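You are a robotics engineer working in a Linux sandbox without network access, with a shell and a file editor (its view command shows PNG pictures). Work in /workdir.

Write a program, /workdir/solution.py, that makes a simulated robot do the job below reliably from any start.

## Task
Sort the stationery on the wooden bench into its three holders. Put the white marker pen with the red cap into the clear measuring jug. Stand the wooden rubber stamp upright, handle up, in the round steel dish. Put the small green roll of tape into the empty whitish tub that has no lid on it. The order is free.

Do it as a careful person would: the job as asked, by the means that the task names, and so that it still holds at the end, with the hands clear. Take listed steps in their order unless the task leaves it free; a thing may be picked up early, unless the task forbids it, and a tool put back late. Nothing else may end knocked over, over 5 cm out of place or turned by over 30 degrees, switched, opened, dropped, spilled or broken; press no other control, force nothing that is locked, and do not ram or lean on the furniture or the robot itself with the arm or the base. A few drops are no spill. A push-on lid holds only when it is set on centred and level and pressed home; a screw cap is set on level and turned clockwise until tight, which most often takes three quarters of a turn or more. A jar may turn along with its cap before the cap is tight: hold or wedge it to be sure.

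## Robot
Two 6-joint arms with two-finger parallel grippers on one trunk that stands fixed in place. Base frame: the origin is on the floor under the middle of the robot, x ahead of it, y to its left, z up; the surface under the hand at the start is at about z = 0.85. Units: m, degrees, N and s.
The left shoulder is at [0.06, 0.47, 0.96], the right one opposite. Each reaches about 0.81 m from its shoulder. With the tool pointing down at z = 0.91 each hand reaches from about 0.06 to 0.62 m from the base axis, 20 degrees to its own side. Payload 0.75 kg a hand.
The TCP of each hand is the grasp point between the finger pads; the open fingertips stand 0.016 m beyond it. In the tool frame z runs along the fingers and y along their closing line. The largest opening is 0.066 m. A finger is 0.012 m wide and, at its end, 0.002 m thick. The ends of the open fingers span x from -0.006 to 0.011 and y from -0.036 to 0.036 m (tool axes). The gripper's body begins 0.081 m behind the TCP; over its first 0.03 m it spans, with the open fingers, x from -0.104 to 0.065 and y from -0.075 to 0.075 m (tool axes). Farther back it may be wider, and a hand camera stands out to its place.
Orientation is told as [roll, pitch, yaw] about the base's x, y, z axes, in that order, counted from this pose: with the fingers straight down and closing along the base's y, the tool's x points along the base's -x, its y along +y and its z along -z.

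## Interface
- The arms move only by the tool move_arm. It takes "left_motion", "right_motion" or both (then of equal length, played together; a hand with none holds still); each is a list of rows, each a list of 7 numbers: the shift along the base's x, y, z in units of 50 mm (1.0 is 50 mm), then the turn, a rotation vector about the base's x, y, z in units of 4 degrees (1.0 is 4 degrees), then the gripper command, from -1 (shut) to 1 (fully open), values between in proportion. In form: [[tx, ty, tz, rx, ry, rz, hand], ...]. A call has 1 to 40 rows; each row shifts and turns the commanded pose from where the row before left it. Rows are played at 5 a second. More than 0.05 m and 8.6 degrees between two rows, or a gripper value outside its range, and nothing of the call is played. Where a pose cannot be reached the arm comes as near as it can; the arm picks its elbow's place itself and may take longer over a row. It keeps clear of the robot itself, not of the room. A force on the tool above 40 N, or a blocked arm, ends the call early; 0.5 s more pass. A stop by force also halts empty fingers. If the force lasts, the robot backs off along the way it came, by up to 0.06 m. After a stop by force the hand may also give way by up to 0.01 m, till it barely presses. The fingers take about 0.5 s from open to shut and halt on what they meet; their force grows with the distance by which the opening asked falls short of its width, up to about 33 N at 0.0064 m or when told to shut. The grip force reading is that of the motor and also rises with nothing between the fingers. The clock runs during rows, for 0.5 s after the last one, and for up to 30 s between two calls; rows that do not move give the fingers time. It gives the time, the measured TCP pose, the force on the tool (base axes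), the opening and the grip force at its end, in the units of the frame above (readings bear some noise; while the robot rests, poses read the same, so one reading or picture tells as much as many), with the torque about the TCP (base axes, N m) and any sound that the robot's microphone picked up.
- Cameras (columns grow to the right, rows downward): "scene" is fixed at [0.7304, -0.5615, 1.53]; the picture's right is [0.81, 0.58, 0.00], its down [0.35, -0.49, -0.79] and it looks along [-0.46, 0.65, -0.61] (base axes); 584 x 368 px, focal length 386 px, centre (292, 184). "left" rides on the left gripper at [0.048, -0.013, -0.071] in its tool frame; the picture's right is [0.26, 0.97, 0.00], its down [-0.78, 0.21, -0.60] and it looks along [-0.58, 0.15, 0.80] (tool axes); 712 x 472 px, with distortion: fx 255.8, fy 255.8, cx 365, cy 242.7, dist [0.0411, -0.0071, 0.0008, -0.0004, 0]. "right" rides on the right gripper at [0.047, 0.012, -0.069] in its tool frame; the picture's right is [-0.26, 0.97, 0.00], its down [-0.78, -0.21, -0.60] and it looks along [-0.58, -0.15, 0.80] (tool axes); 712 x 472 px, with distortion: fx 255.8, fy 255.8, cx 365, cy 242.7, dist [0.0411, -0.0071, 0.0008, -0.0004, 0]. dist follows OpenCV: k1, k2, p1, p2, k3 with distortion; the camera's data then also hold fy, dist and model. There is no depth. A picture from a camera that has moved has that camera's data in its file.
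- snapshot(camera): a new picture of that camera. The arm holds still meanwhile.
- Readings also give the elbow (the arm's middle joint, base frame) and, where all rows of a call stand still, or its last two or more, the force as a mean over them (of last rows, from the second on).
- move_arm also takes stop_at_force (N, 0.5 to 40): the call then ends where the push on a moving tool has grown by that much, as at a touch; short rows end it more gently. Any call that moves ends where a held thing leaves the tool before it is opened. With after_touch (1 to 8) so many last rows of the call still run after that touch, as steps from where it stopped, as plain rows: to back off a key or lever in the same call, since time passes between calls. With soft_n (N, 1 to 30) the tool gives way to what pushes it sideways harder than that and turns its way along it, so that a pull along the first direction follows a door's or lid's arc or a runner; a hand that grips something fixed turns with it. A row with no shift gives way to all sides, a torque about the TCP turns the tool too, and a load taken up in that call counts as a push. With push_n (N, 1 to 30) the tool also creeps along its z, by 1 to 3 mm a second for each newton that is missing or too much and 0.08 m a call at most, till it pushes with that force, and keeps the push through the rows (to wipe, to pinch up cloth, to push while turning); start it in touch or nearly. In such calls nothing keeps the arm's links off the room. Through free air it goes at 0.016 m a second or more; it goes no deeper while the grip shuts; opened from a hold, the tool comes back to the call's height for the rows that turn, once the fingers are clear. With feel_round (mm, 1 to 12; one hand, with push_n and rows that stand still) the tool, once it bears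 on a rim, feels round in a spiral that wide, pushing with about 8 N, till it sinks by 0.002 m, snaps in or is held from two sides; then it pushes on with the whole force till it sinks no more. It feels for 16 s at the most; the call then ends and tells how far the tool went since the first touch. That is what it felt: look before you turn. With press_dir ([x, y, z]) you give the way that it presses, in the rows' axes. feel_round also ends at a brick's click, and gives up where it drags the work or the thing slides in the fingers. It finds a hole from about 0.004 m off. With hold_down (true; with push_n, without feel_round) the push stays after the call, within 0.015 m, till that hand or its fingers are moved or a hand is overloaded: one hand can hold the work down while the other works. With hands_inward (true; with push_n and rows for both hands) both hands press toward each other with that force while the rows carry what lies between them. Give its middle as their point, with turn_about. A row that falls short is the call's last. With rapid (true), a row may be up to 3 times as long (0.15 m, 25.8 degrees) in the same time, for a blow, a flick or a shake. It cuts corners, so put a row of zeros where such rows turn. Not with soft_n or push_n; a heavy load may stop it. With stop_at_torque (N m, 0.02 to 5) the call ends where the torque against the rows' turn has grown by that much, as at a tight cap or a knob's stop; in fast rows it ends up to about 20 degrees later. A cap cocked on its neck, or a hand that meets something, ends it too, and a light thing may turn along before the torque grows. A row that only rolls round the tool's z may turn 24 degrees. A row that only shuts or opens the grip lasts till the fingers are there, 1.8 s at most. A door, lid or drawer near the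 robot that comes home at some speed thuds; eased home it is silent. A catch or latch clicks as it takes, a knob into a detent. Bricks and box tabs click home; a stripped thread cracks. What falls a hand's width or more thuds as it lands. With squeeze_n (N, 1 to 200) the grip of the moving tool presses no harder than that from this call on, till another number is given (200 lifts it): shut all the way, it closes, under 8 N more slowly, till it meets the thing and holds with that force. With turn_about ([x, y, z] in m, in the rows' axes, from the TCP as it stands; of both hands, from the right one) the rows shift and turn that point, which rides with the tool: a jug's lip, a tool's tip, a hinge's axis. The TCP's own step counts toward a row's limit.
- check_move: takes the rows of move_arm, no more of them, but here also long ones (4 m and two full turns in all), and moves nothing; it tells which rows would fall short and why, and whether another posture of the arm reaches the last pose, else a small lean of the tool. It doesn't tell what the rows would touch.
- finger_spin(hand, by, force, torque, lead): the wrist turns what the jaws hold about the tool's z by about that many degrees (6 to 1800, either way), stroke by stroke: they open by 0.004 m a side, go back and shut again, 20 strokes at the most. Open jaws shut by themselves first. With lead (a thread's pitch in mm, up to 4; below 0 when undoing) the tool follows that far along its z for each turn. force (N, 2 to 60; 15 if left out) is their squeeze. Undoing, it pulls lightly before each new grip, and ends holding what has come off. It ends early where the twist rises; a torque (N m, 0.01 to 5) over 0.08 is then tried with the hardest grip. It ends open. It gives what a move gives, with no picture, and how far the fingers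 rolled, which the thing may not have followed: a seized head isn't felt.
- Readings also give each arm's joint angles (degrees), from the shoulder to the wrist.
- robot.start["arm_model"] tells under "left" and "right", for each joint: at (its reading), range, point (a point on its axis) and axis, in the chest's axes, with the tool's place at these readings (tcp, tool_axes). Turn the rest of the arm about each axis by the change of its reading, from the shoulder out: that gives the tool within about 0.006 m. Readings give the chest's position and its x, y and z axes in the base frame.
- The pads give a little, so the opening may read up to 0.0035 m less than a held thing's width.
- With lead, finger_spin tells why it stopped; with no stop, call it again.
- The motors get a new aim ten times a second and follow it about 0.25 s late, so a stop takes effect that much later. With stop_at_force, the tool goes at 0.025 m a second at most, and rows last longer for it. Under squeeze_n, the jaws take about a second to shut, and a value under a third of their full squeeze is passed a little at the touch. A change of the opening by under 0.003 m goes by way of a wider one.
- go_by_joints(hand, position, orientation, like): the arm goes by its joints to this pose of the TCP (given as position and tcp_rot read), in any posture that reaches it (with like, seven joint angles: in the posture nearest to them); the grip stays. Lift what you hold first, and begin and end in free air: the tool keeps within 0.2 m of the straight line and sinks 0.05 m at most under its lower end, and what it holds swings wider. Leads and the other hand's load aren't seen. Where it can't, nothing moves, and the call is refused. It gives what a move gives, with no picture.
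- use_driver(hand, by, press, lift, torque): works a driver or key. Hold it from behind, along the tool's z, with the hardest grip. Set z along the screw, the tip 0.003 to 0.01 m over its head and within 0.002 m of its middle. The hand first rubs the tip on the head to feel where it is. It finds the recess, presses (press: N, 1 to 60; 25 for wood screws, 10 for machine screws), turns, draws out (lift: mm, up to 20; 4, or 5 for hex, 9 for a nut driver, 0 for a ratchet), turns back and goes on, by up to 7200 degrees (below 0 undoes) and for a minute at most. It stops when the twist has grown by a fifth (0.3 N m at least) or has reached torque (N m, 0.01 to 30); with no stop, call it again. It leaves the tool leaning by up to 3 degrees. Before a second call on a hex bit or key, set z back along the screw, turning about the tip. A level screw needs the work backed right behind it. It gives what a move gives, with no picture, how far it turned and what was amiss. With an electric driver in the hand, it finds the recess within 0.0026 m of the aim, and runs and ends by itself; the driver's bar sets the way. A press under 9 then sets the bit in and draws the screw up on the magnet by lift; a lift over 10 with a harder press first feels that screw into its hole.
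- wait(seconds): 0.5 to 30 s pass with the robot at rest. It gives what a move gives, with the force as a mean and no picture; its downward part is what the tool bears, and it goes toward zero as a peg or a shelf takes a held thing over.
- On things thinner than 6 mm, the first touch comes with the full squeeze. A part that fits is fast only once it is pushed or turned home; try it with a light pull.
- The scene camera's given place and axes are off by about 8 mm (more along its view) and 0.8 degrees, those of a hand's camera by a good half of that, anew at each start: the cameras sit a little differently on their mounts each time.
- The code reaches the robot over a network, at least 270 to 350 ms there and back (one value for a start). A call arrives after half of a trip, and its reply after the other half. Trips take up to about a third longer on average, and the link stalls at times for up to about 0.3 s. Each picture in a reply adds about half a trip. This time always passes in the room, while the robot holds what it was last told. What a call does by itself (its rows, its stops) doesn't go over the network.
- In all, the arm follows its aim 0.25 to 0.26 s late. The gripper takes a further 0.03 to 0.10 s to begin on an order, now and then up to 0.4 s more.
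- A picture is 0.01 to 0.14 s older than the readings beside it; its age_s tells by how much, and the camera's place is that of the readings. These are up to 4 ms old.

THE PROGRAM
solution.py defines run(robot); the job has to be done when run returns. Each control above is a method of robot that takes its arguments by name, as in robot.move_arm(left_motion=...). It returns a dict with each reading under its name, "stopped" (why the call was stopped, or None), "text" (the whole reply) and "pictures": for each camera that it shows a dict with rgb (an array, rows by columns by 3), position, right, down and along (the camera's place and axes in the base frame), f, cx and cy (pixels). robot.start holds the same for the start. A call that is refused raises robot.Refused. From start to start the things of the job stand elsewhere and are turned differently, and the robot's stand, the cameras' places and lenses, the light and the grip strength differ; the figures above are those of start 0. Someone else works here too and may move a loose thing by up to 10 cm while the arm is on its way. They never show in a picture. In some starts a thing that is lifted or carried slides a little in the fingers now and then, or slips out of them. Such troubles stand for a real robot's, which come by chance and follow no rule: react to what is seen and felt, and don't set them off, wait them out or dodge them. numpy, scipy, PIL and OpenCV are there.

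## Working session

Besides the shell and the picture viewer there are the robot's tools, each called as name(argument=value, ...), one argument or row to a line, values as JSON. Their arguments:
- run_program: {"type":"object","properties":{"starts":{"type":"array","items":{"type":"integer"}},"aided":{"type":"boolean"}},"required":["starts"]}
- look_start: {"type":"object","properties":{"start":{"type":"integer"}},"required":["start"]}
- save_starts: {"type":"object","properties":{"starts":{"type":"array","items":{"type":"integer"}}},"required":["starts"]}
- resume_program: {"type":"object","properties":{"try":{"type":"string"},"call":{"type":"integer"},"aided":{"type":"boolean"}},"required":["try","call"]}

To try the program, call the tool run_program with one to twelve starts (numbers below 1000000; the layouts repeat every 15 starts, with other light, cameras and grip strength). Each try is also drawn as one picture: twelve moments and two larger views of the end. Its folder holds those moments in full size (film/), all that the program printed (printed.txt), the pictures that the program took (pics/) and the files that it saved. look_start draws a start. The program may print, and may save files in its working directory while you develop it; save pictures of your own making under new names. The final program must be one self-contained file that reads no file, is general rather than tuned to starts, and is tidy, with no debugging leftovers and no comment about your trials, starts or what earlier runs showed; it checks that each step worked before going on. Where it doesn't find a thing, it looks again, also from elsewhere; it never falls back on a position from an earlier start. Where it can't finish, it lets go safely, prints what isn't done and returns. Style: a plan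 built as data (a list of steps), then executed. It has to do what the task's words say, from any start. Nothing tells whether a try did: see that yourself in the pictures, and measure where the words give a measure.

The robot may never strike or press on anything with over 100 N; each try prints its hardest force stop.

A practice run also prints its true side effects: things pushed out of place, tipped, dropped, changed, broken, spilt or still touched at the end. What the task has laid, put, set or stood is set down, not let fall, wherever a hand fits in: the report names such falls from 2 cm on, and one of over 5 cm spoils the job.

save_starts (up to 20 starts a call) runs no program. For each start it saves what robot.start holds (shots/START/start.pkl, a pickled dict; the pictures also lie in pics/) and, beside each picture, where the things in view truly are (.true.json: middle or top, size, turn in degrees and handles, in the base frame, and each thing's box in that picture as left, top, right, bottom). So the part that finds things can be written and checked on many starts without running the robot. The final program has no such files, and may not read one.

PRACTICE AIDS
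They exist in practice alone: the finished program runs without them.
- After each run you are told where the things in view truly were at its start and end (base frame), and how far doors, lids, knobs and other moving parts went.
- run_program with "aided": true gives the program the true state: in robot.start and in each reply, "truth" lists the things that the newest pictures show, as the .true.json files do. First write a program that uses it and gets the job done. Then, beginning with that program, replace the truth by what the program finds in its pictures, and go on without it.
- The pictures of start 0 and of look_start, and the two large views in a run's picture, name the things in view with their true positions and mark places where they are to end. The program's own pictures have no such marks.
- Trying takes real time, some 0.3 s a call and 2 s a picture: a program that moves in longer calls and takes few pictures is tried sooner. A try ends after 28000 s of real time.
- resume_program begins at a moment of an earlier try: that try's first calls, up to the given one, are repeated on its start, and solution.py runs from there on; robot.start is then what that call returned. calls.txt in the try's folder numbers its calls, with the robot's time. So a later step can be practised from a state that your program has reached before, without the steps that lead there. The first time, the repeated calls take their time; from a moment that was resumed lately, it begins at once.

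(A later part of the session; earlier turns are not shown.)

```bash
cd /workdir && cat parts/40_plan.py
```

```text
# ---------------------------------------------------------------- planning grasps and releases

@dataclass(eq=False)
class Hold:
    """One way to grip a thing."""

    grips: np.ndarray   # the poses that the tool may take for it, in the thing's frame
    width: float        # between the shut fingers
    wide: float         # opening on the way to the thing
    loose: float        # opening that lets it go
    cost: float = 0.0


def gripping(point, tilts, depth, rolled=0, sides=24):
    """Tool poses that have a point of a thing so far beyond their TCP, from several sides of its axis.

    The tool comes down that axis, is tilted about its closing line and rolled about the thing's x (degrees).
    """
    tools = pose(point, turn(0, rolled * DEG) @ turn(1, np.radians(tilts)) @ TOOL_DOWN) @ pose((0, 0, -depth))
    return (pose(axes=turn(2, np.arange(sides) * 2 * np.pi / sides))[:, None] @ tools).reshape(-1, 4, 4)


def either_way(*values):
    return [sign * value for sign in (-1, 1) for value in values]


SPARE = 8.0    # the cost of a hold that is meant for tight places
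ALL_TILTS = either_way(*range(30, 160, 10))
HOLDS = {
    # By the cap or the tail; by the barrel; anywhere, with the fingers barely opened.
    MARKER: [Hold(gripping((0, 0, along), tilt, 0.0105, rolled), 0.018, 0.05, 0.03, cost)
             for along, rolled, cost in ((0.042, 0, 0), (-0.042, 180, 0.7)) for tilt in either_way(55, 65, 75)]
            + [Hold(gripping((0, 0, along), tilt, 0.0105), 0.018, 0.044, 0.03, 0.7)
               for along in either_way(0.025) for tilt in either_way(65, 90, 115)]
            + [Hold(gripping((0, 0, along), ALL_TILTS, 0.0105), 0.018, 0.03, 0.028, SPARE)
               for along in (-0.052, 0, 0.056)],
    # By the knob; by the neck; by an end of the block, across its width or its height.
    STAMP: [Hold(gripping((0, 0, 0.065), tilt, 0.003), 0.03, 0.064, 0.052)
            for tilt in (-115, -90, -65, -55, -45, -30, -15, 0, 15, 30, 60, 90, 115)]
           + [Hold(gripping((0, 0, 0.065), ALL_TILTS, 0.006), 0.03, 0.046, 0.044, SPARE),
              Hold(gripping((0, 0, 0.035), either_way(*range(62, 110, 9)), 0.0105), 0.015, 0.036, 0.036, SPARE)]
           + [Hold(gripping((end * 0.016, 0, 0.011), end * np.arange(70, 165, 5), 0.003, sides=2),
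                   0.03, 0.052, 0.044, SPARE) for end in (-1, 1)]
           + [Hold(gripping((end, 0, 0.01), range(-50, 51, 5), 0.005, rolled, sides=2), 0.02, 0.036, 0.032, SPARE)
              for end in either_way(0.021) for rolled in either_way(90)],
    # By the ring's wall; across its faces when it stands on edge.
    TAPE: [Hold(gripping((0, side, 0.012), tilt, 0.0105), 0.0135, 0.036, 0.023, abs(tilt) / 40)
           for side in either_way(0.0243) for tilt in (-30, -15, 0, 15)]
          + [Hold(gripping((0, -side * 0.02, 0.0095), tilt, 0.003, side * 90), 0.019, 0.04, 0.029, abs(tilt) / 10)
             for side in (-1, 1) for tilt in range(-40, 41, 20)],
}


@dataclass
class Berth:
    """Where a thing is to be set down."""

    floor: np.ndarray   # the middle of it
    rim: float          # height of what the thing has to be lifted over
    settled: float      # height of the thing's middle once it has come to rest
    lean: float = 0.0   # how far the tool may lean, if the thing may arrive in any attitude
    axes: np.ndarray = None    # else the thing's axes, but for a turn about the vertical


@dataclass
class Release:
    way: np.ndarray     # tool poses, from where the thing is let go up to clear of the rim
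    cost: float
    values: np.ndarray = None    # of the search that found it


def crowding(clearance):
    """The cost of the points' clearances (last axis); it rises steeply toward a touch."""
    short = (np.maximum(0.01 - clearance, 0) / 0.004) ** 2
    return short.max(-1) + 0.01 * short.sum(-1) + BARRED * (clearance.min(-1) < 0.002)


def strain(room):
    """The cost of joints that near their limits."""
    return (np.maximum(0.12 - room, 0) / 0.08) ** 2 + BARRED * (room < 0)


class Layout:
    """Where the things stand, and the moves that keep clear of them."""

    HOVER = 0.07

    def __init__(self, frames=()):
        self.frames = dict(frames)

    def without(self, shape):
        return Layout((other, frame) for other, frame in self.frames.items() if other is not shape)

    def room(self, points, reach=0.03):
        """Distances of points from the nearest thing, up to reach."""
        room = np.full(points.shape[:-1], reach)
        for shape, frame in self.frames.items():
            corners = carried(frame, shape.corners)
            low, high = corners.min(0) - reach, corners.max(0) + reach
            near = points[..., 2] < high[2]
            for axis in (0, 1):
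                near &= (points[..., axis] > low[axis]) & (points[..., axis] < high[axis])
            if near.any():
                room[near] = np.minimum(room[near], shape.distance((points[near] - frame[:3, 3]) @ frame[:3, :3]))
        return room

    def clearance(self, arm, joints, opening):
        """Clearances of points all over an arm; its body also keeps above the tools lying on the bench."""
        elbow, wrist, tool = arm.links(joints)
        tips = carried(tool, fingers(opening))
        body = carried(tool, HAND_POINTS)
        limb = elbow[..., None, :] + np.linspace(0, 1, 12)[:, None] * (wrist - elbow)[..., None, :]
        upper_arm = np.linalg.norm(body[..., ::8, :2] - arm.shoulder[:2], axis=-1) - 0.085
        return np.concatenate([
            np.minimum(self.room(tips), 4 * (tips[..., 2] - BENCH_Z) + 0.008),
            np.minimum(self.room(body, 0.035) - 0.005, (body[..., 2] - BENCH_Z - 0.01) / 3),
            np.minimum(self.room(limb, 0.08), limb[..., 2] - BENCH_Z) - ARM_RADIUS, upper_arm], -1)

    def hover(self, grasp):
        return grasp @ pose((0, 0, -self.HOVER))

    def vessel_at(self, point):
        return next((vessel for vessel in VESSELS
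                     if vessel in self.frames and vessel.contains(self.frames[vessel], point)), None)

    def grasp_costs(self, arm, grasps, opening):
        """What it costs to come down to each of these tool poses and to lift from it."""
        joints, room = arm.inverse(np.stack([grasps, grasps @ pose((0, 0, -0.03)), self.hover(grasps),
                                             shifted(grasps, UP * 0.05)]))
        costs = strain(room.min(0)) + 0.1 * (joints[0, :, 3]**2 + 0.3 * joints[0, :, 5]**2)
        costs += BARRED * ((abs(joints - joints[0]).max((0, 2)) > 40 * DEG) | (grasps[:, 2, 2] > -0.3))
        able = costs < BARRED
        if able.any():
            costs[able] += crowding(np.hstack(self.clearance(arm, joints[:, able], opening)))
        return costs

    def release(self, arm, shape, held, opening, berth, near=None):
        """The best way to bring a held thing down into a berth, searched afresh or near earlier values."""
        corners, grip = shape.corners - shape.middle, np.linalg.inv(held @ pose(shape.middle))
        axes = TOOL_DOWN @ held[:3, :3] if berth.axes is None else berth.axes
        across = unit(np.cross(berth.floor - arm.shoulder, UP))
        stations = np.array([0, 0.25, 0.5, 0.75, 1])[:, None, None]

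        def ways(tries):
            """A try: shift on the floor, drop, lean, turn about the vertical, and further lean on the way up."""
            drop, turned = abs(tries[:, 2]), turn(2, tries[:, 5])
            leaning = Rotation.from_rotvec(tries[:, 3:6] * [berth.lean, berth.lean, 0]).as_matrix() @ axes
            height = drop - (leaning[:, 2] @ corners.T).min(1)
            low = pose(berth.floor, turned) @ pose(np.column_stack([tries[:, :2], height]), leaning)
            rise = np.maximum(berth.rim + 0.025 - drop, 0.03)[:, None] * UP
            bow = Rotation.from_rotvec((stations**2 * tries[:, 6:] * across).reshape(-1, 3)).as_matrix()
            return pose(low[:, :3, 3] + stations * rise, bow.reshape(5, -1, 3, 3) @ low[:, :3, :3]), height

        def cost(tries):
            frames, height = ways(tries)
            tools = frames @ grip
            joints, room = arm.inverse(tools)
            fall = np.maximum(height - berth.settled, 0)
            costs = (strain(room.min(0)) + 0.05 * (joints[0, :, 3]**2 + 0.3 * joints[0, :, 5]**2)
                     + BARRED * (abs(np.diff(joints, axis=0)).max((0, 2)) > 25 * DEG)
                     + (fall / (0.014 if berth.lean else 0.003))**2 + (tries[:, 2] / 0.02)**2
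                     + 0.1 * (tries[:, 3:5]**2).sum(1) + ((tries[:, :2] / 0.03)**2).sum(1)**2 + 3 * tries[:, 6]**2)
            able = costs < max(BARRED, np.quantile(costs, 0.3))
            passing = np.concatenate([carried(tools[1:4, able], fingers(opening)[::2]),
                                      carried(frames[1:4, able], corners[::3])], -2)
            costs[able] += crowding(np.hstack([self.clearance(arm, joints[0, able], opening), *self.room(passing),
                                               self.room(carried(frames[0, able], corners)) + 0.001]))
            return np.where(able, costs, costs + 10 * BARRED)

        spread = np.array([0.006, 0.006, 0.007, 0.3, 0.3, 0.3, 0.1]) * (1 if near is None else 0.3)
        if near is None:
            tries = np.random.default_rng(0).uniform(-1, 1, (1200, 7)) * [0.02, 0.02, 0.06, 1, 1, np.pi, 0.25]
            tries[:, 6] += 0.25
            near = tries[np.argmin(cost(tries))]
        values, least = search(cost, near, spread, rounds=18, count=80)
        return Release(ways(values[None])[0][:, 0] @ grip, least, values)

    def route(self, arm, start, goal, opening, load):
        """Joints on a way between two postures, raised at the shoulder as far as the things below demand."""
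        def path(first, last):
            corners = np.array([start, start - first * np.eye(6)[1], goal - last * np.eye(6)[1], goal])
            return np.vstack([np.linspace(a, b, count, endpoint=False)
                              for a, b, count in zip(corners, corners[1:], (4, 24, 4))] + [goal])

        def cost(joints):
            tools = arm.forward(joints)
            low = carried(tools, np.vstack([fingers(opening)[::4], load]))
            clearance = np.hstack([self.clearance(arm, joints, opening), self.room(low), low[..., 2] - BENCH_Z - 0.035])
            shifts = np.gradient(tools[:, :3, 3], axis=0)
            steps = np.linalg.norm(shifts, axis=1) + 0.1 * abs(np.gradient(joints, axis=0)).max(1)
            short = np.maximum(0.025 - clearance.min(1), 0)
            below = np.maximum(BENCH_Z + JUG.top + 0.03 - tools[:, 2, 3], 0)
            return (steps @ (1 + (short / 0.004)**2 + BARRED * (short > 0.02))
                    + np.hypot(*shifts.T[:2]) @ (below / 0.04)**2 + BARRED * (joints[:, 1].min() < arm.limits[1, 0]))

        rises = np.array([0, 7, 15, 25, 38]) * DEG
        return min((path(first, last) for first in rises for last in rises), key=cost)

    def viewpoints(self, arm, target, distance, count=3):
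        """Postures in which the hand's camera sees a spot: the steepest first, then from other sides."""
        heading, lean, roll = np.mgrid[0:360:30, 0:60:15, 0:360:30].reshape(3, -1) * DEG
        tools = pose(target, tool_axes(heading, lean, roll)) @ pose((0, 0, -distance))
        joints, room = arm.inverse(tools)
        able = (room > 0.12) & (abs(joints[:, 3]) < 80 * DEG) & (abs(joints[:, 5]) < 110 * DEG)
        able[able] = self.clearance(arm, joints[able], FULL_OPENING).min(-1) > 0.025
        joints, ways = joints[able], tools[able, :3, 2]
        appeal, chosen = -ways[:, 2] - 0.003 * (joints[:, [3, 5]]**2).sum(1), []
        for _ in range(min(count, len(joints))):
            chosen.append(appeal.argmax())
            appeal = np.linalg.norm(ways[:, None] - ways[chosen], axis=-1).min(1)
        return joints[chosen]
```

```bash
cd /workdir && cat parts/50_arm.py parts/55_watch.py
```

```text
# ---------------------------------------------------------------- moving the arms

class Arm:
    """Moves one arm through its joint angles, making up for the friction in them."""

    def __init__(self, robot, hand, calibration):
        self.robot, self.hand, self.calibration = robot, hand, calibration
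        self.nominal = calibration.nominal[hand]
        self.grip = 1.0
        self.take(robot.start)
        self.command = self.joints

    def take(self, reply):
        self.joints = np.array(reply[self.hand + "_joint angles"])[Kinematics.MOVING] * DEG
        self.opening = reply[self.hand + "_gripper_width"]

    @property
    def kinematics(self):
        return self.calibration.arm(self.hand)

    @property
    def tool(self):
        return self.kinematics.forward(self.joints)

    def slack(self, joints):
        """How far friction leaves each reading above its command: after turning up, and after turning down."""
        reach = np.hypot(*(self.nominal.links(joints)[1] - self.nominal.shoulder)[:2])
        return np.array([[-0.15, 0.3, 0.0, -0.2, -0.25, -0.2],
                         [0.15, 0.5 + 4.4 * reach, 0.3 + 1.3 * reach, 0.2, 0.25, 0.2]]) * DEG

    def play(self, commands):
        """Command these joint angles, one row each."""
        poses = self.nominal.forward(np.vstack([self.command, commands]))
        steps = np.hstack([np.diff(poses[:, :3, 3], axis=0) / 0.05,
                           rotation_between(poses[:-1], poses[1:]) / (4 * DEG)])
        rows = []
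        for step in steps:
            parts = int(max(np.linalg.norm(step[:3]) / 0.95, np.linalg.norm(step[3:]) / 2.1)) + 1
            rows += [[*(step / parts).tolist(), self.grip]] * parts
        for first in range(0, len(rows), 40):
            reply = self.robot.move_arm(**{self.hand + "_motion": rows[first:first + 40]})
            self.take(reply)
            if reply["stopped"]:
                self.command = self.joints - self.slack(self.joints).mean(0)
                raise Trouble(f"the {self.hand} arm stopped: {reply['stopped']}")
        self.command = commands[-1]

    def glide(self, path, speed):
        """Follow a path of joint angles at about this speed, easing in and out."""
        path = np.vstack([self.joints, path])
        lengths = np.maximum(np.linalg.norm(np.diff(self.nominal.forward(path)[:, :3, 3], axis=0), axis=1),
                             0.2 * abs(np.diff(path, axis=0)).max(1))
        way = np.concatenate([[0], np.cumsum(lengths + 1e-9)])
        count = int(5 * way[-1] / speed) + 3
        pace = np.minimum(np.minimum(np.arange(1, count + 1), np.arange(count, 0, -1) - 0.5), 3)
        marks = way[-1] * np.concatenate([[0], np.cumsum(pace)]) / pace.sum()
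        aims = np.column_stack([np.interp(marks, way, column) for column in path.T])
        commands = [self.command]
        for before, aim in zip(aims, aims[1:]):
            high, low = aim - self.slack(aim)
            commands.append(np.where(aim > before + 1e-4, high,
                                     np.where(aim < before - 1e-4, low, np.clip(commands[-1], low, high))))
        self.play(np.array(commands[1:]))
        high, low = self.joints - self.slack(self.joints)
        last, went = aims[-1] - aims[-4], self.joints - aims[0]
        self.command = np.where((last > 1e-3) & (went > 0.003), high,
                                np.where((last < -1e-3) & (went < -0.003), low, np.clip(self.command, low, high)))

    def follow(self, tools, speed=0.06):
        """Take the tool through these poses on straight lines."""
        tools = [self.tool, *tools]
        joints, room = self.kinematics.inverse(np.vstack([line(a, b, 7)[1:] for a, b in zip(tools, tools[1:])]))
        if room.min() < -0.06 or abs(np.diff(np.vstack([self.joints, joints]), axis=0)).max() > 30 * DEG:
            raise Trouble(f"the {self.hand} arm cannot follow a straight way")
        self.glide(joints, speed)

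    def set_opening(self, opening):
        self.grip = float(np.clip(2 * opening / FULL_OPENING - 1, -1, 1))
        self.play(np.array([self.command] * 3))


# ---------------------------------------------------------------- keeping track of things

ANY_WAY = np.diag([12, 12, 20, 1, 1, 0.7])


def distance_between(shape, first, second):
    """How far a thing has moved between two poses."""
    corners = np.zeros((1, 3)) if shape in VESSELS else shape.middle[None] if shape.is_round else shape.corners
    return np.linalg.norm(carried(first, corners) - carried(second, corners), axis=1).max()


def patch(spot, half, z):
    """A level square of points round a spot."""
    x, y = np.mgrid[-half:half:0.004, -half:half:0.004]
    return np.stack([x + spot[0], y + spot[1], np.full_like(x, z)], -1)


def unblocked(sights, layout, shape, spot):
    """The pictures without the vessels that stand before a spot; a vessel that it lies in shows its mouth."""
    result = []
    for sight in sights:
        view = sight.view
        hidden = np.zeros_like(sight.free)
        for other, frame in layout.frames.items():
            if other is shape or other.wall is None:
                continue
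            wall = carried(frame, other.wall)
            if other.contains(frame, spot):
                hidden += covered(view, [wall]) * (1 - covered(view, [wall[len(wall) // 2:]]))
            elif shape is JUG or np.hypot(*(frame[:3, 3] - view.eye)[:2]) < np.hypot(*(spot - view.eye)[:2]):
                hidden += covered(view, [wall])
        result.append(sight.without(hidden.clip(0, 1)))
    return result


def find_on_bench(shape, sights, layout):
    if shape is JUG:
        sights = unblocked(sights, layout, shape, np.zeros(3))
    found = find(shape, sights, bench_grid(0.004, 0.9 if shape in VESSELS else 0.8), shape.rests, 6)
    if shape is JUG or shape in THINGS and layout.vessel_at(shape.centre(found.frame)) is None:
        sights = unblocked(sights, layout, shape, found.frame[:3, 3])
        return fit(shape, found.frame, sights, on_the_level(shape), (0.004, 0.002))
    return found


def find_in(vessel, thing, sights, layout):
    """The best fit of a thing inside a vessel, in any attitude."""
    def inside(found):
        return vessel.contains(layout.frames[vessel], thing.centre(found.frame))

    floor = layout.frames[vessel][:3, 3] + UP * vessel.floor
    sights = unblocked(sights, layout, thing, floor)
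    rough = rough_fits(thing, sights, patch(floor, 0.08, floor[2]), thing.rests + thing.leanings, 2)
    for leaning in thing.leanings:
        across = pose(floor, turn(2, np.arange(12) * 30 * DEG)) @ shifted(leaning, -thing.centre(leaning) * [1, 1, 0])
        rough += [fit(thing, frame, sights, on_the_level(thing), (0.014, 0.007)) for frame in across]
    if thing in layout.frames:
        rough.append(fit(thing, layout.frames[thing], sights, ANY_WAY, (0.012, 0.006)))
    found = refined(thing, list(filter(inside, rough)) or rough, sights, ANY_WAY)
    return found if inside(found) else Sighting(found.frame, 0, found.seen)


def track(shape, sights, layout):
    """Follow a thing from where it last stood: its sighting, which is poor if it is hidden or gone."""
    frame = layout.frames[shape]
    if shape in VESSELS:
        sights = [sight for sight in sights if unit(sight.view.eye - frame[:3, 3])[2] > np.sin(17 * DEG)]
    sights = unblocked(sights, layout, shape, frame[:3, 3])
    if shape in THINGS and layout.vessel_at(shape.centre(frame)):
        return fit(shape, frame, sights, ANY_WAY, (0.004, 0.002))
    stayed = fit(shape, frame, sights, on_the_level(shape), (0.006, 0.003, 0.002))
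    if stayed.seen < 0.4:
        return stayed
    rest = min(shape.rests, key=lambda rest: np.linalg.norm(abs(rest[2, :3]) - abs(frame[2, :3])))
    moved = find(shape, sights, patch(frame[:3, 3], 0.2, BENCH_Z), [rest], 3)
    return moved if moved.merit > max(shape.least_score, 1.3 * stayed.score) else stayed


def in_the_fingers(shape, held, tool, sights):
    """Where a held thing is: as before, unless it has plainly slid or swung about the line between the pads."""
    x, y, z = tool[:3, :3].T
    pads = tool[:3, 3] + 0.008 * z
    lever = carried(tool @ held, shape.corners).mean(0) - pads
    freedom = np.array([[0, 0, 0, *0.5 * x], [0, 0, 0, *0.5 * z], [0, 0, 0, *0.2 * y],
                        [*15 * y, *15 * np.cross(y, lever)], [*3 * x, *3 * np.cross(x, lever)], [*3 * z, *3 * np.cross(z, lever)]])
    stayed = fit(shape, tool @ held, sights, freedom, (0.002,))
    swings = pose(pads, tool[:3, :3] @ turn(1, np.radians([0, -18, 18, -40, 40]))) @ pose((0, 0, -0.008)) @ held
    slid = refined(shape, [fit(shape, frame, sights, freedom, (0.012, 0.006)) for frame in swings], sights, freedom)
    return slid if slid.merit > max(0.7 * shape.least_score, stayed.score + 0.08) else Sighting(tool @ held, stayed.score, stayed.seen)


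def bare_spots(sights, layout):
    """Spots near the robot, and between the things, with nothing but wood round them."""
    grid = bench_grid(0.01)
    strange = []
    for sight in sights:
        pixels = sight.view.project(grid)
        unlike_wood = ramp(abs(sample(sight.tints, pixels)[..., :2] / [0.3, 0.15]).max(-1), 0.6, 1.2)
        strange.append(np.where(sample(sight.free, pixels) > 0.9, unlike_wood, np.nan))
    strange = np.ma.median(np.ma.masked_invalid(strange), axis=0).filled(1)
    spots, clutter = grid[::4, ::4], ndimage.uniform_filter(strange, 13)[::4, ::4]
    sides = [frame[1, 3] for frame in layout.frames.values()]
    return spots[(clutter < 0.08) & (abs(spots[..., 0] - 0.4) < 0.11)
                 & (spots[..., 1] > min(sides, default=0)) & (spots[..., 1] < max(sides, default=0))]
```

```bash
cd /workdir && cat parts/60_work.py
```

```text
# ---------------------------------------------------------------- the work

@dataclass(eq=False)
class Job:
    """A thing and the vessel that it goes into."""

    thing: Shape
    vessel: Shape
    rest: np.ndarray      # the thing's pose on the vessel's floor
    lean: float           # how far the tool may lean as it brings the thing; with none it has to stand upright
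    least_score: float    # of its outline, to count as seen in the vessel

    def __str__(self):
        return f"the {self.thing.name} into the {self.vessel.name}"

    def berth(self, layout):
        return Berth(layout.frames[self.vessel][:3, 3] + UP * self.vessel.floor, self.vessel.top - self.vessel.floor,
                     self.thing.centre(self.rest)[2], self.lean, None if self.lean else np.eye(3))


@dataclass
class Load:
    """A thing as a hand holds it, or is to hold it."""

    arm: Arm
    job: Job
    hold: Hold
    held: np.ndarray    # the thing's pose in the tool's frame

    @property
    def thing(self):
        return self.job.thing


# Poses as x, y, z and, in degrees, the heading, lean and roll of the fingers.
PARKED = {"left": (0.36, 0.48, 1.22, -70, 55, 180), "right": (0.36, -0.48, 1.22, 70, 55, 180)}
SURVEY = {
    "left": [(0.45, 0.5, 1.16, 30, 40, 165), (0.4, 0.25, 1.2, 15, 40, 165), (0.3, 0.05, 1.12, -105, 10, 90),
             (0.45, 0.45, 1.16, -75, 40, 150), (0.5, 0.4, 1.2, -45, 30, 180), (0.4, 0.65, 1.24, -30, 40, -150)],
    "right": [(0.5, -0.15, 1.2, 15, 40, 165), (0.4, -0.2, 1.24, -15, 40, -165), (0.35, -0.45, 1.16, 75, 20, 30),
              (0.35, -0.25, 1.16, -45, 40, 150), (0.55, -0.35, 1.16, 75, 40, -120), (0.35, -0.05, 1.2, 60, 40, -150)]}
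SURVEY_SHIFTS = [(0, 0, 0, 0, 0, 0), (-0.04, 0.05, 0, 0, 5, 0), (-0.03, -0.05, 0, 0, 5, 0)]    # one for each tour
DETOUR = 14.0    # the cost of laying a thing down on the way to take a new grip


class Worker:
    """The robot at its bench, and what it knows about the things there."""

    def __init__(self, robot):
        self.robot = robot
        self.calibration = Calibration(robot.start)
        self.arms = {hand: Arm(robot, hand, self.calibration) for hand in HANDS}
        self.layout = Layout()
        self.wood = {}          # the bench's tint in each camera
        self.spots = np.zeros((0, 3))    # where a thing can be laid down
        self.shifts = cycle(SURVEY_SHIFTS)
        self.load = None
        self.way_out = None     # an arm that is down among the things, and its way back up
        self.doubtful = set()   # things that are not quite where the layout has them
        self.faint = set()      # things that were missed once in this move, and need not be missed again
        self.sorted = {}        # things that were seen in their vessels
        self.checked = set()    # those of them that nothing can have disturbed since

    # ---- moving

    def travel(self, arm, goal):
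        """Take an arm to a posture, over whatever stands between."""
        loaded = self.load and self.load.arm is arm
        corners = carried(self.load.held, self.load.thing.corners) if loaded else np.zeros((0, 3))
        if abs(goal - arm.joints).max() > 2.5 * DEG:
            arm.glide(self.layout.route(arm.kinematics, arm.joints, goal, round(arm.opening, 3), corners),
                      0.12 if loaded else 0.18)

    def go_to(self, arm, place):
        self.travel(arm, arm.nominal.inverse(pose(place[:3], tool_axes(*np.radians(place[3:]))))[0])

    def park(self, but=None):
        for hand, arm in self.arms.items():
            if arm is not but:
                self.go_to(arm, PARKED[hand])

    def descend(self, arm, way, needed):
        """Go down a way, given from its lower end, and stay there if nothing has changed meanwhile."""
        self.way_out = arm, way
        arm.follow(way[::-1])
        if self.watch(needed):
            return True
        self.back_out()
        return False

    def back_out(self):
        if self.way_out:
            (arm, way), self.way_out = self.way_out, None
            arm.follow([tool for tool in way[:-1] if tool[2, 3] > arm.tool[2, 3] + 0.008] + [way[-1]])

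    # ---- looking

    def photograph(self, camera):
        picture = self.robot.snapshot(camera=camera)["pictures"][camera]
        view = View(picture, camera, {hand: (arm.joints, arm.opening) for hand, arm in self.arms.items()})
        self.calibration.place(view)
        return view

    def sight(self, view):
        parts = [part for hand, (joints, opening) in view.arms.items()
                 for part in robot_parts(self.calibration.arm(hand), joints, opening, hand == view.camera)]
        return Sight(view, self.wood[view.camera], parts)

    def past_load(self, sight):
        """A picture without what the hand holds."""
        if not self.load:
            return sight
        tool = self.load.arm.kinematics.forward(sight.view.arms[self.load.arm.hand][0])
        return sight.without(covered(sight.view, self.load.thing.solids(tool @ self.load.held)))

    def tour(self):
        """Pictures of the whole bench from all cameras."""
        self.park()
        views, shift = [], next(self.shifts)
        for hand, arm in self.arms.items():
            for place in SURVEY[hand]:
                self.go_to(arm, np.add(place, shift))
                views.append(self.photograph(hand))
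            self.park()
        return views + [self.photograph("scene")]

    def look_round(self, spot):
        """Pictures of a spot from above and from two sides, taken by the nearer hand."""
        arm = min(self.arms.values(), key=lambda arm: np.linalg.norm(arm.nominal.shoulder - spot))
        self.park(but=arm)
        views, target = [], np.append(spot[:2], BENCH_Z + 0.06)
        for joints in self.layout.viewpoints(arm.kinematics, target, 0.29 if self.load else 0.2):
            self.travel(arm, joints)
            views.append(self.photograph(arm.hand))
        return [self.past_load(self.sight(view)) for view in views + [self.photograph("scene")]]

    def update(self, shape, frame):
        """Note a thing's new pose; a vessel takes along what it holds."""
        for thing, vessel in self.sorted.items():
            if vessel is shape:
                self.layout.frames[thing] = shifted(self.layout.frames[thing], (frame - self.layout.frames[shape])[:3, 3])
        self.layout.frames[shape] = frame

    def watch(self, needed=None):
        """Look from where the cameras are. Tells whether all things are about where they were."""
        sights = [self.sight(self.photograph(camera)) for camera in ("scene", *HANDS)]
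        steady = True
        if self.load:
            load, tool = self.load, self.load.arm.tool
            if load.arm.opening < 0.005:
                raise Trouble(f"the {load.thing.name} has slipped out")
            found = in_the_fingers(load.thing, load.held, tool, unblocked(sights, self.layout, load.thing, tool[:3, 3]))
            steady = distance_between(load.thing, found.frame, tool @ load.held) < 0.008
            load.held = np.linalg.inv(tool) @ found.frame
        sights = [self.past_load(sight) for sight in sights]
        for shape, frame in list(self.layout.frames.items()):
            if shape in self.sorted:
                continue
            found = track(shape, sights, self.layout)
            seen = found.merit > shape.least_score
            moved = seen and distance_between(shape, found.frame, frame) > (0.012 if shape is needed else 0.016)
            absent = found.seen > 0.6 and found.score < 0.4 * shape.least_score and shape in (needed, *VESSELS)
            if moved or seen and shape is needed:
                self.update(shape, found.frame)
            if moved or absent and shape not in self.faint:
                self.doubtful.add(shape)
            if absent:
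                self.faint.add(shape)
        return steady and not self.doubtful

    def settle_doubts(self):
        """Take a close look at each thing that has been moved, or was seen but faintly."""
        while self.doubtful:
            shape = self.doubtful.pop()
            self.checked.clear()
            found = track(shape, self.look_round(self.layout.frames[shape][:3, 3]), self.layout)
            if found.merit > shape.least_score * (0.7 if shape in VESSELS else 1):
                self.update(shape, found.frame)
            elif shape in THINGS:
                del self.layout.frames[shape]
            else:
                raise Trouble(f"the {shape.name} is gone from its place")

    def take_stock(self, sights):
        """Find all vessels, and all things that lie on the bench."""
        self.doubtful.clear()
        for shape in VESSELS + THINGS:
            if shape in self.sorted or self.load and self.load.thing is shape:
                continue
            found = find_on_bench(shape, sights, self.layout)
            in_vessel = shape in THINGS and self.layout.vessel_at(shape.centre(found.frame))
            if found.merit > 0.7 * shape.least_score and not in_vessel:
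                self.update(shape, found.frame)
                if found.merit < shape.least_score * (1.4 if shape in THINGS else 1):
                    self.doubtful.add(shape)
            elif shape in THINGS:
                self.layout.frames.pop(shape, None)

    def calibrate(self):
        """Calibrate the robot on pictures of the bench, and find the things in them."""
        views = self.tour()
        for view in views:
            self.calibration.add(view)
        if self.calibration.solve() > 1 or min(map(self.calibration.tied_pictures, HANDS)) < 3:
            raise Trouble("the pictures of the bench do not agree")
        for view in views:
            self.calibration.place(view)
        self.wood = {camera: wood_tint([view for view in views if view.camera == camera])
                     for camera in ("scene", *HANDS)}
        sights = [self.sight(view) for view in views]
        self.take_stock(sights)
        self.spots = bare_spots(sights, self.layout)

    def look_into(self, vessel, job):
        """Look for a job's thing in a vessel, and note whether it is where it belongs."""
        sights = self.look_round(self.layout.frames[vessel][:3, 3])
        found = track(vessel, sights, self.layout)
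        if found.merit > 0.7 * vessel.least_score:
            self.update(vessel, found.frame)
        found = find_in(vessel, job.thing, sights, self.layout)
        self.sorted.pop(job.thing, None)
        self.checked.discard(job.thing)
        self.layout.frames.pop(job.thing, None)
        if found.merit > job.least_score:
            self.layout.frames[job.thing] = found.frame
            if vessel is job.vessel and (job.lean or found.frame[2, 2] > np.cos(20 * DEG)):
                self.sorted[job.thing] = vessel
                self.checked.add(job.thing)

    # ---- choosing

    def release(self, load, near=None):
        """The best way for a load into its vessel."""
        return self.layout.without(load.thing).release(
            load.arm.kinematics, load.thing, load.held, load.hold.loose, load.job.berth(self.layout), near)

    def grasp(self, arm, job, hold):
        """The cost of taking a thing where it is with a hold, and the load that this gives."""
        costs = self.layout.grasp_costs(arm.kinematics, self.layout.frames[job.thing] @ hold.grips, hold.wide)
        return costs.min() + hold.cost, Load(arm, job, hold, np.linalg.inv(hold.grips[costs.argmin()]))

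    def whereabouts(self, thing):
        return (self.load.arm.tool if self.load else self.layout.frames[thing])[:3, 3]

    def free_spots(self, thing):
        """Some bare spots of the bench with no other thing near, the nearest first."""
        spots = self.spots[self.layout.without(thing).room(self.spots + UP * 0.03, 0.1) > 0.09]
        spots = spots[::len(spots) // 14 + 1]
        return spots[np.argsort(np.linalg.norm(spots - self.whereabouts(thing), axis=1))]

    def stopovers(self, job):
        """Poses for a thing on free spots of the bench, and what it costs to take it on from each."""
        layout, thing = self.layout.without(job.thing), job.thing
        places = pose(self.free_spots(thing)[:, None, None], turn(2, np.arange(8) * 45 * DEG)[:, None])
        frames = (places @ np.array(thing.rests)).reshape(-1, 4, 4)
        loads = [Load(arm, job, hold, np.linalg.inv(hold.grips[0]))
                 for arm in self.arms.values() for hold in HOLDS[thing] if hold.cost < SPARE]
        endings = sorted(((self.release(load).cost + load.hold.cost, load) for load in loads), key=itemgetter(0))
        onward = np.full(len(frames), BARRED)
        for cost, load in endings[:3]:
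            for grip in load.hold.grips[::3]:
                onward = np.minimum(onward, cost + layout.grasp_costs(load.arm.kinematics, frames @ grip, load.hold.wide))
        onward += 5 * np.linalg.norm(frames[:, :2, 3] - self.whereabouts(thing)[:2], axis=1)
        return (frames[:, None] @ thing.twins).reshape(-1, 4, 4), onward.repeat(len(thing.twins))

    def stopover(self, load, frames, onward):
        """The cost of laying a load down in the best of these poses and of going on, and that pose."""
        costs = self.layout.without(load.thing).grasp_costs(
            load.arm.kinematics, frames @ np.linalg.inv(load.held), load.hold.loose)
        return min(zip(np.where(costs < BARRED, costs + onward, np.inf), frames),
                   key=itemgetter(0), default=(np.inf, None))

    def choose(self, job):
        """The best grip on a thing, be it one that takes it to its vessel by way of a stopover."""
        grasps, least, best = [], BARRED, None
        for hold, arm in product(HOLDS[job.thing], self.arms.values()):
            if hold.cost < least:
                cost, load = self.grasp(arm, job, hold)
                if cost < least:
                    grasps.append((cost, load))
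                    least, best = min((least, best), (cost + self.release(load).cost, load), key=itemgetter(0))
        grasps = [(cost + DETOUR, load) for cost, load in grasps if cost + DETOUR < least]
        stopovers = grasps and self.stopovers(job)
        for cost, load in grasps:
            least, best = min((least, best), (cost + self.stopover(load, *stopovers)[0], load), key=itemgetter(0))
        if not best:
            raise Trouble(f"no hand can take {job}")
        return best

    def needs_new_grip(self):
        """Whether the load is better laid down and taken again than brought to its vessel as it is held."""
        cost = self.release(self.load).cost
        if DETOUR < cost < BARRED:
            return cost > DETOUR + self.stopover(self.load, *self.stopovers(self.load.job))[0]
        return cost >= BARRED

    # ---- handling

    def pick_up(self, job):
        """Grip a thing, lift it, and see how it sits in the fingers."""
        thing = job.thing
        self.faint.clear()
        for _ in range(6):
            self.settle_doubts()
            if thing not in self.layout.frames:
                raise Trouble(f"the {thing.name} is not found")
            load = self.choose(job)
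            arm, grip = load.arm, np.linalg.inv(load.held)
            self.park(but=arm)
            arm.set_opening(load.hold.wide)
            self.travel(arm, arm.kinematics.inverse(self.layout.hover(self.layout.frames[thing] @ grip))[0])
            if self.watch(thing):
                grasp = self.layout.frames[thing] @ grip
                if self.descend(arm, [grasp, self.layout.hover(grasp)], thing):
                    break
        else:
            raise Trouble(f"the {thing.name} does not keep still")
        frame = self.layout.frames[thing]
        arm.set_opening(0)
        if abs(arm.opening - load.hold.width) > 0.006:
            arm.set_opening(load.hold.wide)
            raise Trouble(f"the fingers did not get hold of the {thing.name}")
        held = np.linalg.inv(arm.tool) @ frame
        load.held = shifted(held, [0, (load.held - held)[1, 3], 0])
        self.load = load
        del self.layout.frames[thing]
        vessel = self.layout.vessel_at(thing.centre(frame))
        self.way_out = arm, [shifted(arm.tool, UP * (0.05 + (vessel.top - 0.03 if vessel else 0)))]
        self.back_out()
        self.watch()

    def set_down(self, plan, vessel=None):
        """Bring the load down along a release that is planned anew after each look, and let go."""
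        load, arm, release = self.load, self.load.arm, None
        self.faint.clear()
        for _ in range(7):
            self.settle_doubts()
            release = plan(release)
            self.park(but=arm)
            self.travel(arm, arm.kinematics.inverse(release.way[-1])[0])
            if self.watch(vessel):
                release = plan(release)
                step = np.linalg.inv(arm.tool) @ release.way[-1]
                in_place = np.linalg.norm(step[:3, 3]) < 0.04 and np.trace(step[:3, :3]) > 2.8
                if in_place and self.descend(arm, release.way, vessel):
                    break
        else:
            raise Trouble(f"the {load.thing.name} cannot be brought down steadily")
        self.layout.frames[load.thing], self.load = arm.tool @ load.held, None
        arm.set_opening(load.hold.loose)
        self.back_out()
        arm.set_opening(FULL_OPENING)

    def put_in(self):
        """Set the load down in its vessel, and see that it rests there."""
        load, job = self.load, self.load.job

        def plan(last):
            releases = [self.release(load, last.values)] if last else []
            if not last or releases[0].cost > last.cost + 2:
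                releases.append(self.release(load))
            release = min(releases, key=attrgetter("cost"))
            if release.cost >= BARRED:
                raise Trouble(f"this grip does not take {job}")
            return release

        self.set_down(plan, job.vessel)
        self.look_into(job.vessel, job)
        if job.thing not in self.sorted:
            raise Trouble(f"the {job.thing.name} is not seen to rest properly in the {job.vessel.name}")

    def lay_down(self):
        """Lay the load on the bench: where it is best taken on, else in any attitude."""
        load, thing = self.load, self.load.thing
        stopovers = self.stopovers(load.job)

        def plan(_):
            cost, frame = self.stopover(load, *stopovers)
            if np.isfinite(cost):
                low = shifted(frame, UP * 0.001) @ np.linalg.inv(load.held)
                return Release(np.array([low, shifted(low, UP * 0.05)]), cost)
            for spot in self.free_spots(thing):
                release = self.layout.release(load.arm.kinematics, thing, load.held, load.hold.loose,
                                              Berth(spot, 0, 0.01, 55 * DEG))
                if release.cost < BARRED:
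                    return release
            raise Trouble(f"there is no place to lay the {thing.name} down")

        self.set_down(plan)
        self.doubtful.add(thing)

    # ---- steps

    def sort(self, job):
        """Bring a thing into its vessel, unless it is there."""
        if self.load and self.load.job is not job:
            self.lay_down()
        self.settle_doubts()
        if job.vessel not in self.layout.frames:
            raise Trouble(f"the {job.vessel.name} is not found")
        if job.thing in self.sorted and job.thing not in self.checked:
            self.look_into(job.vessel, job)
            if job.thing not in self.sorted:
                raise Trouble(f"the {job.thing.name} no longer rests properly in the {job.vessel.name}")
        for vessel in sorted(VESSELS, key=lambda vessel: vessel is not job.vessel):
            if not self.load and job.thing not in self.layout.frames and vessel in self.layout.frames:
                self.look_into(vessel, job)
        for _ in range(3):
            if job.thing in self.sorted:
                break
            if not self.load:
                self.pick_up(job)
            if self.needs_new_grip():
                self.lay_down()
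            else:
                self.put_in()
        if job.thing not in self.sorted:
            raise Trouble(f"no grip takes {job}")

    def stand_back(self):
        """Empty the hands, take them clear, and see whether anything has been moved."""
        if self.load:
            self.lay_down()
        self.park()
        if self.wood and not self.watch():
            self.settle_doubts()
            self.park()

    def recover(self):
        """After a failed step: get clear of the things, and find out anew where they are."""
        self.checked.clear()
        if self.load:
            self.load.arm.set_opening(0)
            if self.load.arm.opening < 0.005:
                self.load = None
        self.back_out()
        for arm in self.arms.values():
            if not (self.load and self.load.arm is arm):
                arm.set_opening(FULL_OPENING)
        if self.wood:
            self.take_stock([self.past_load(self.sight(view)) for view in self.tour()])


# ---------------------------------------------------------------- the plan

JOBS = [Job(STAMP, DISH, pose(), 0, 0.16),
        Job(TAPE, TUB, pose(), 35 * DEG, 0.25),
        Job(MARKER, JUG, MARKER.leanings[0], 55 * DEG, 0.2)]

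# Each step is a method of the worker and its arguments. The second round makes good what failed or was disturbed.
ROUND = [(Worker.sort, job) for job in JOBS] + [(Worker.stand_back,)]
PLAN = [(Worker.calibrate,)] + 2 * ROUND
ATTEMPTS = 3


def run(robot):
    worker, failed = Worker(robot), False
    for step, *arguments in PLAN:
        for _ in range(ATTEMPTS):
            try:
                if failed:
                    worker.recover()
                step(worker, *arguments)
            except Exception as trouble:    # whatever stops one step, the rest of the plan goes on
                print(step.__name__, *arguments, "failed:", trouble)
                failed = True
            else:
                failed = False
                break
    for job in JOBS:
        print("Done:" if job.thing in worker.checked else
              "Not confirmed:" if job.thing in worker.sorted else "Not done:", job)
```

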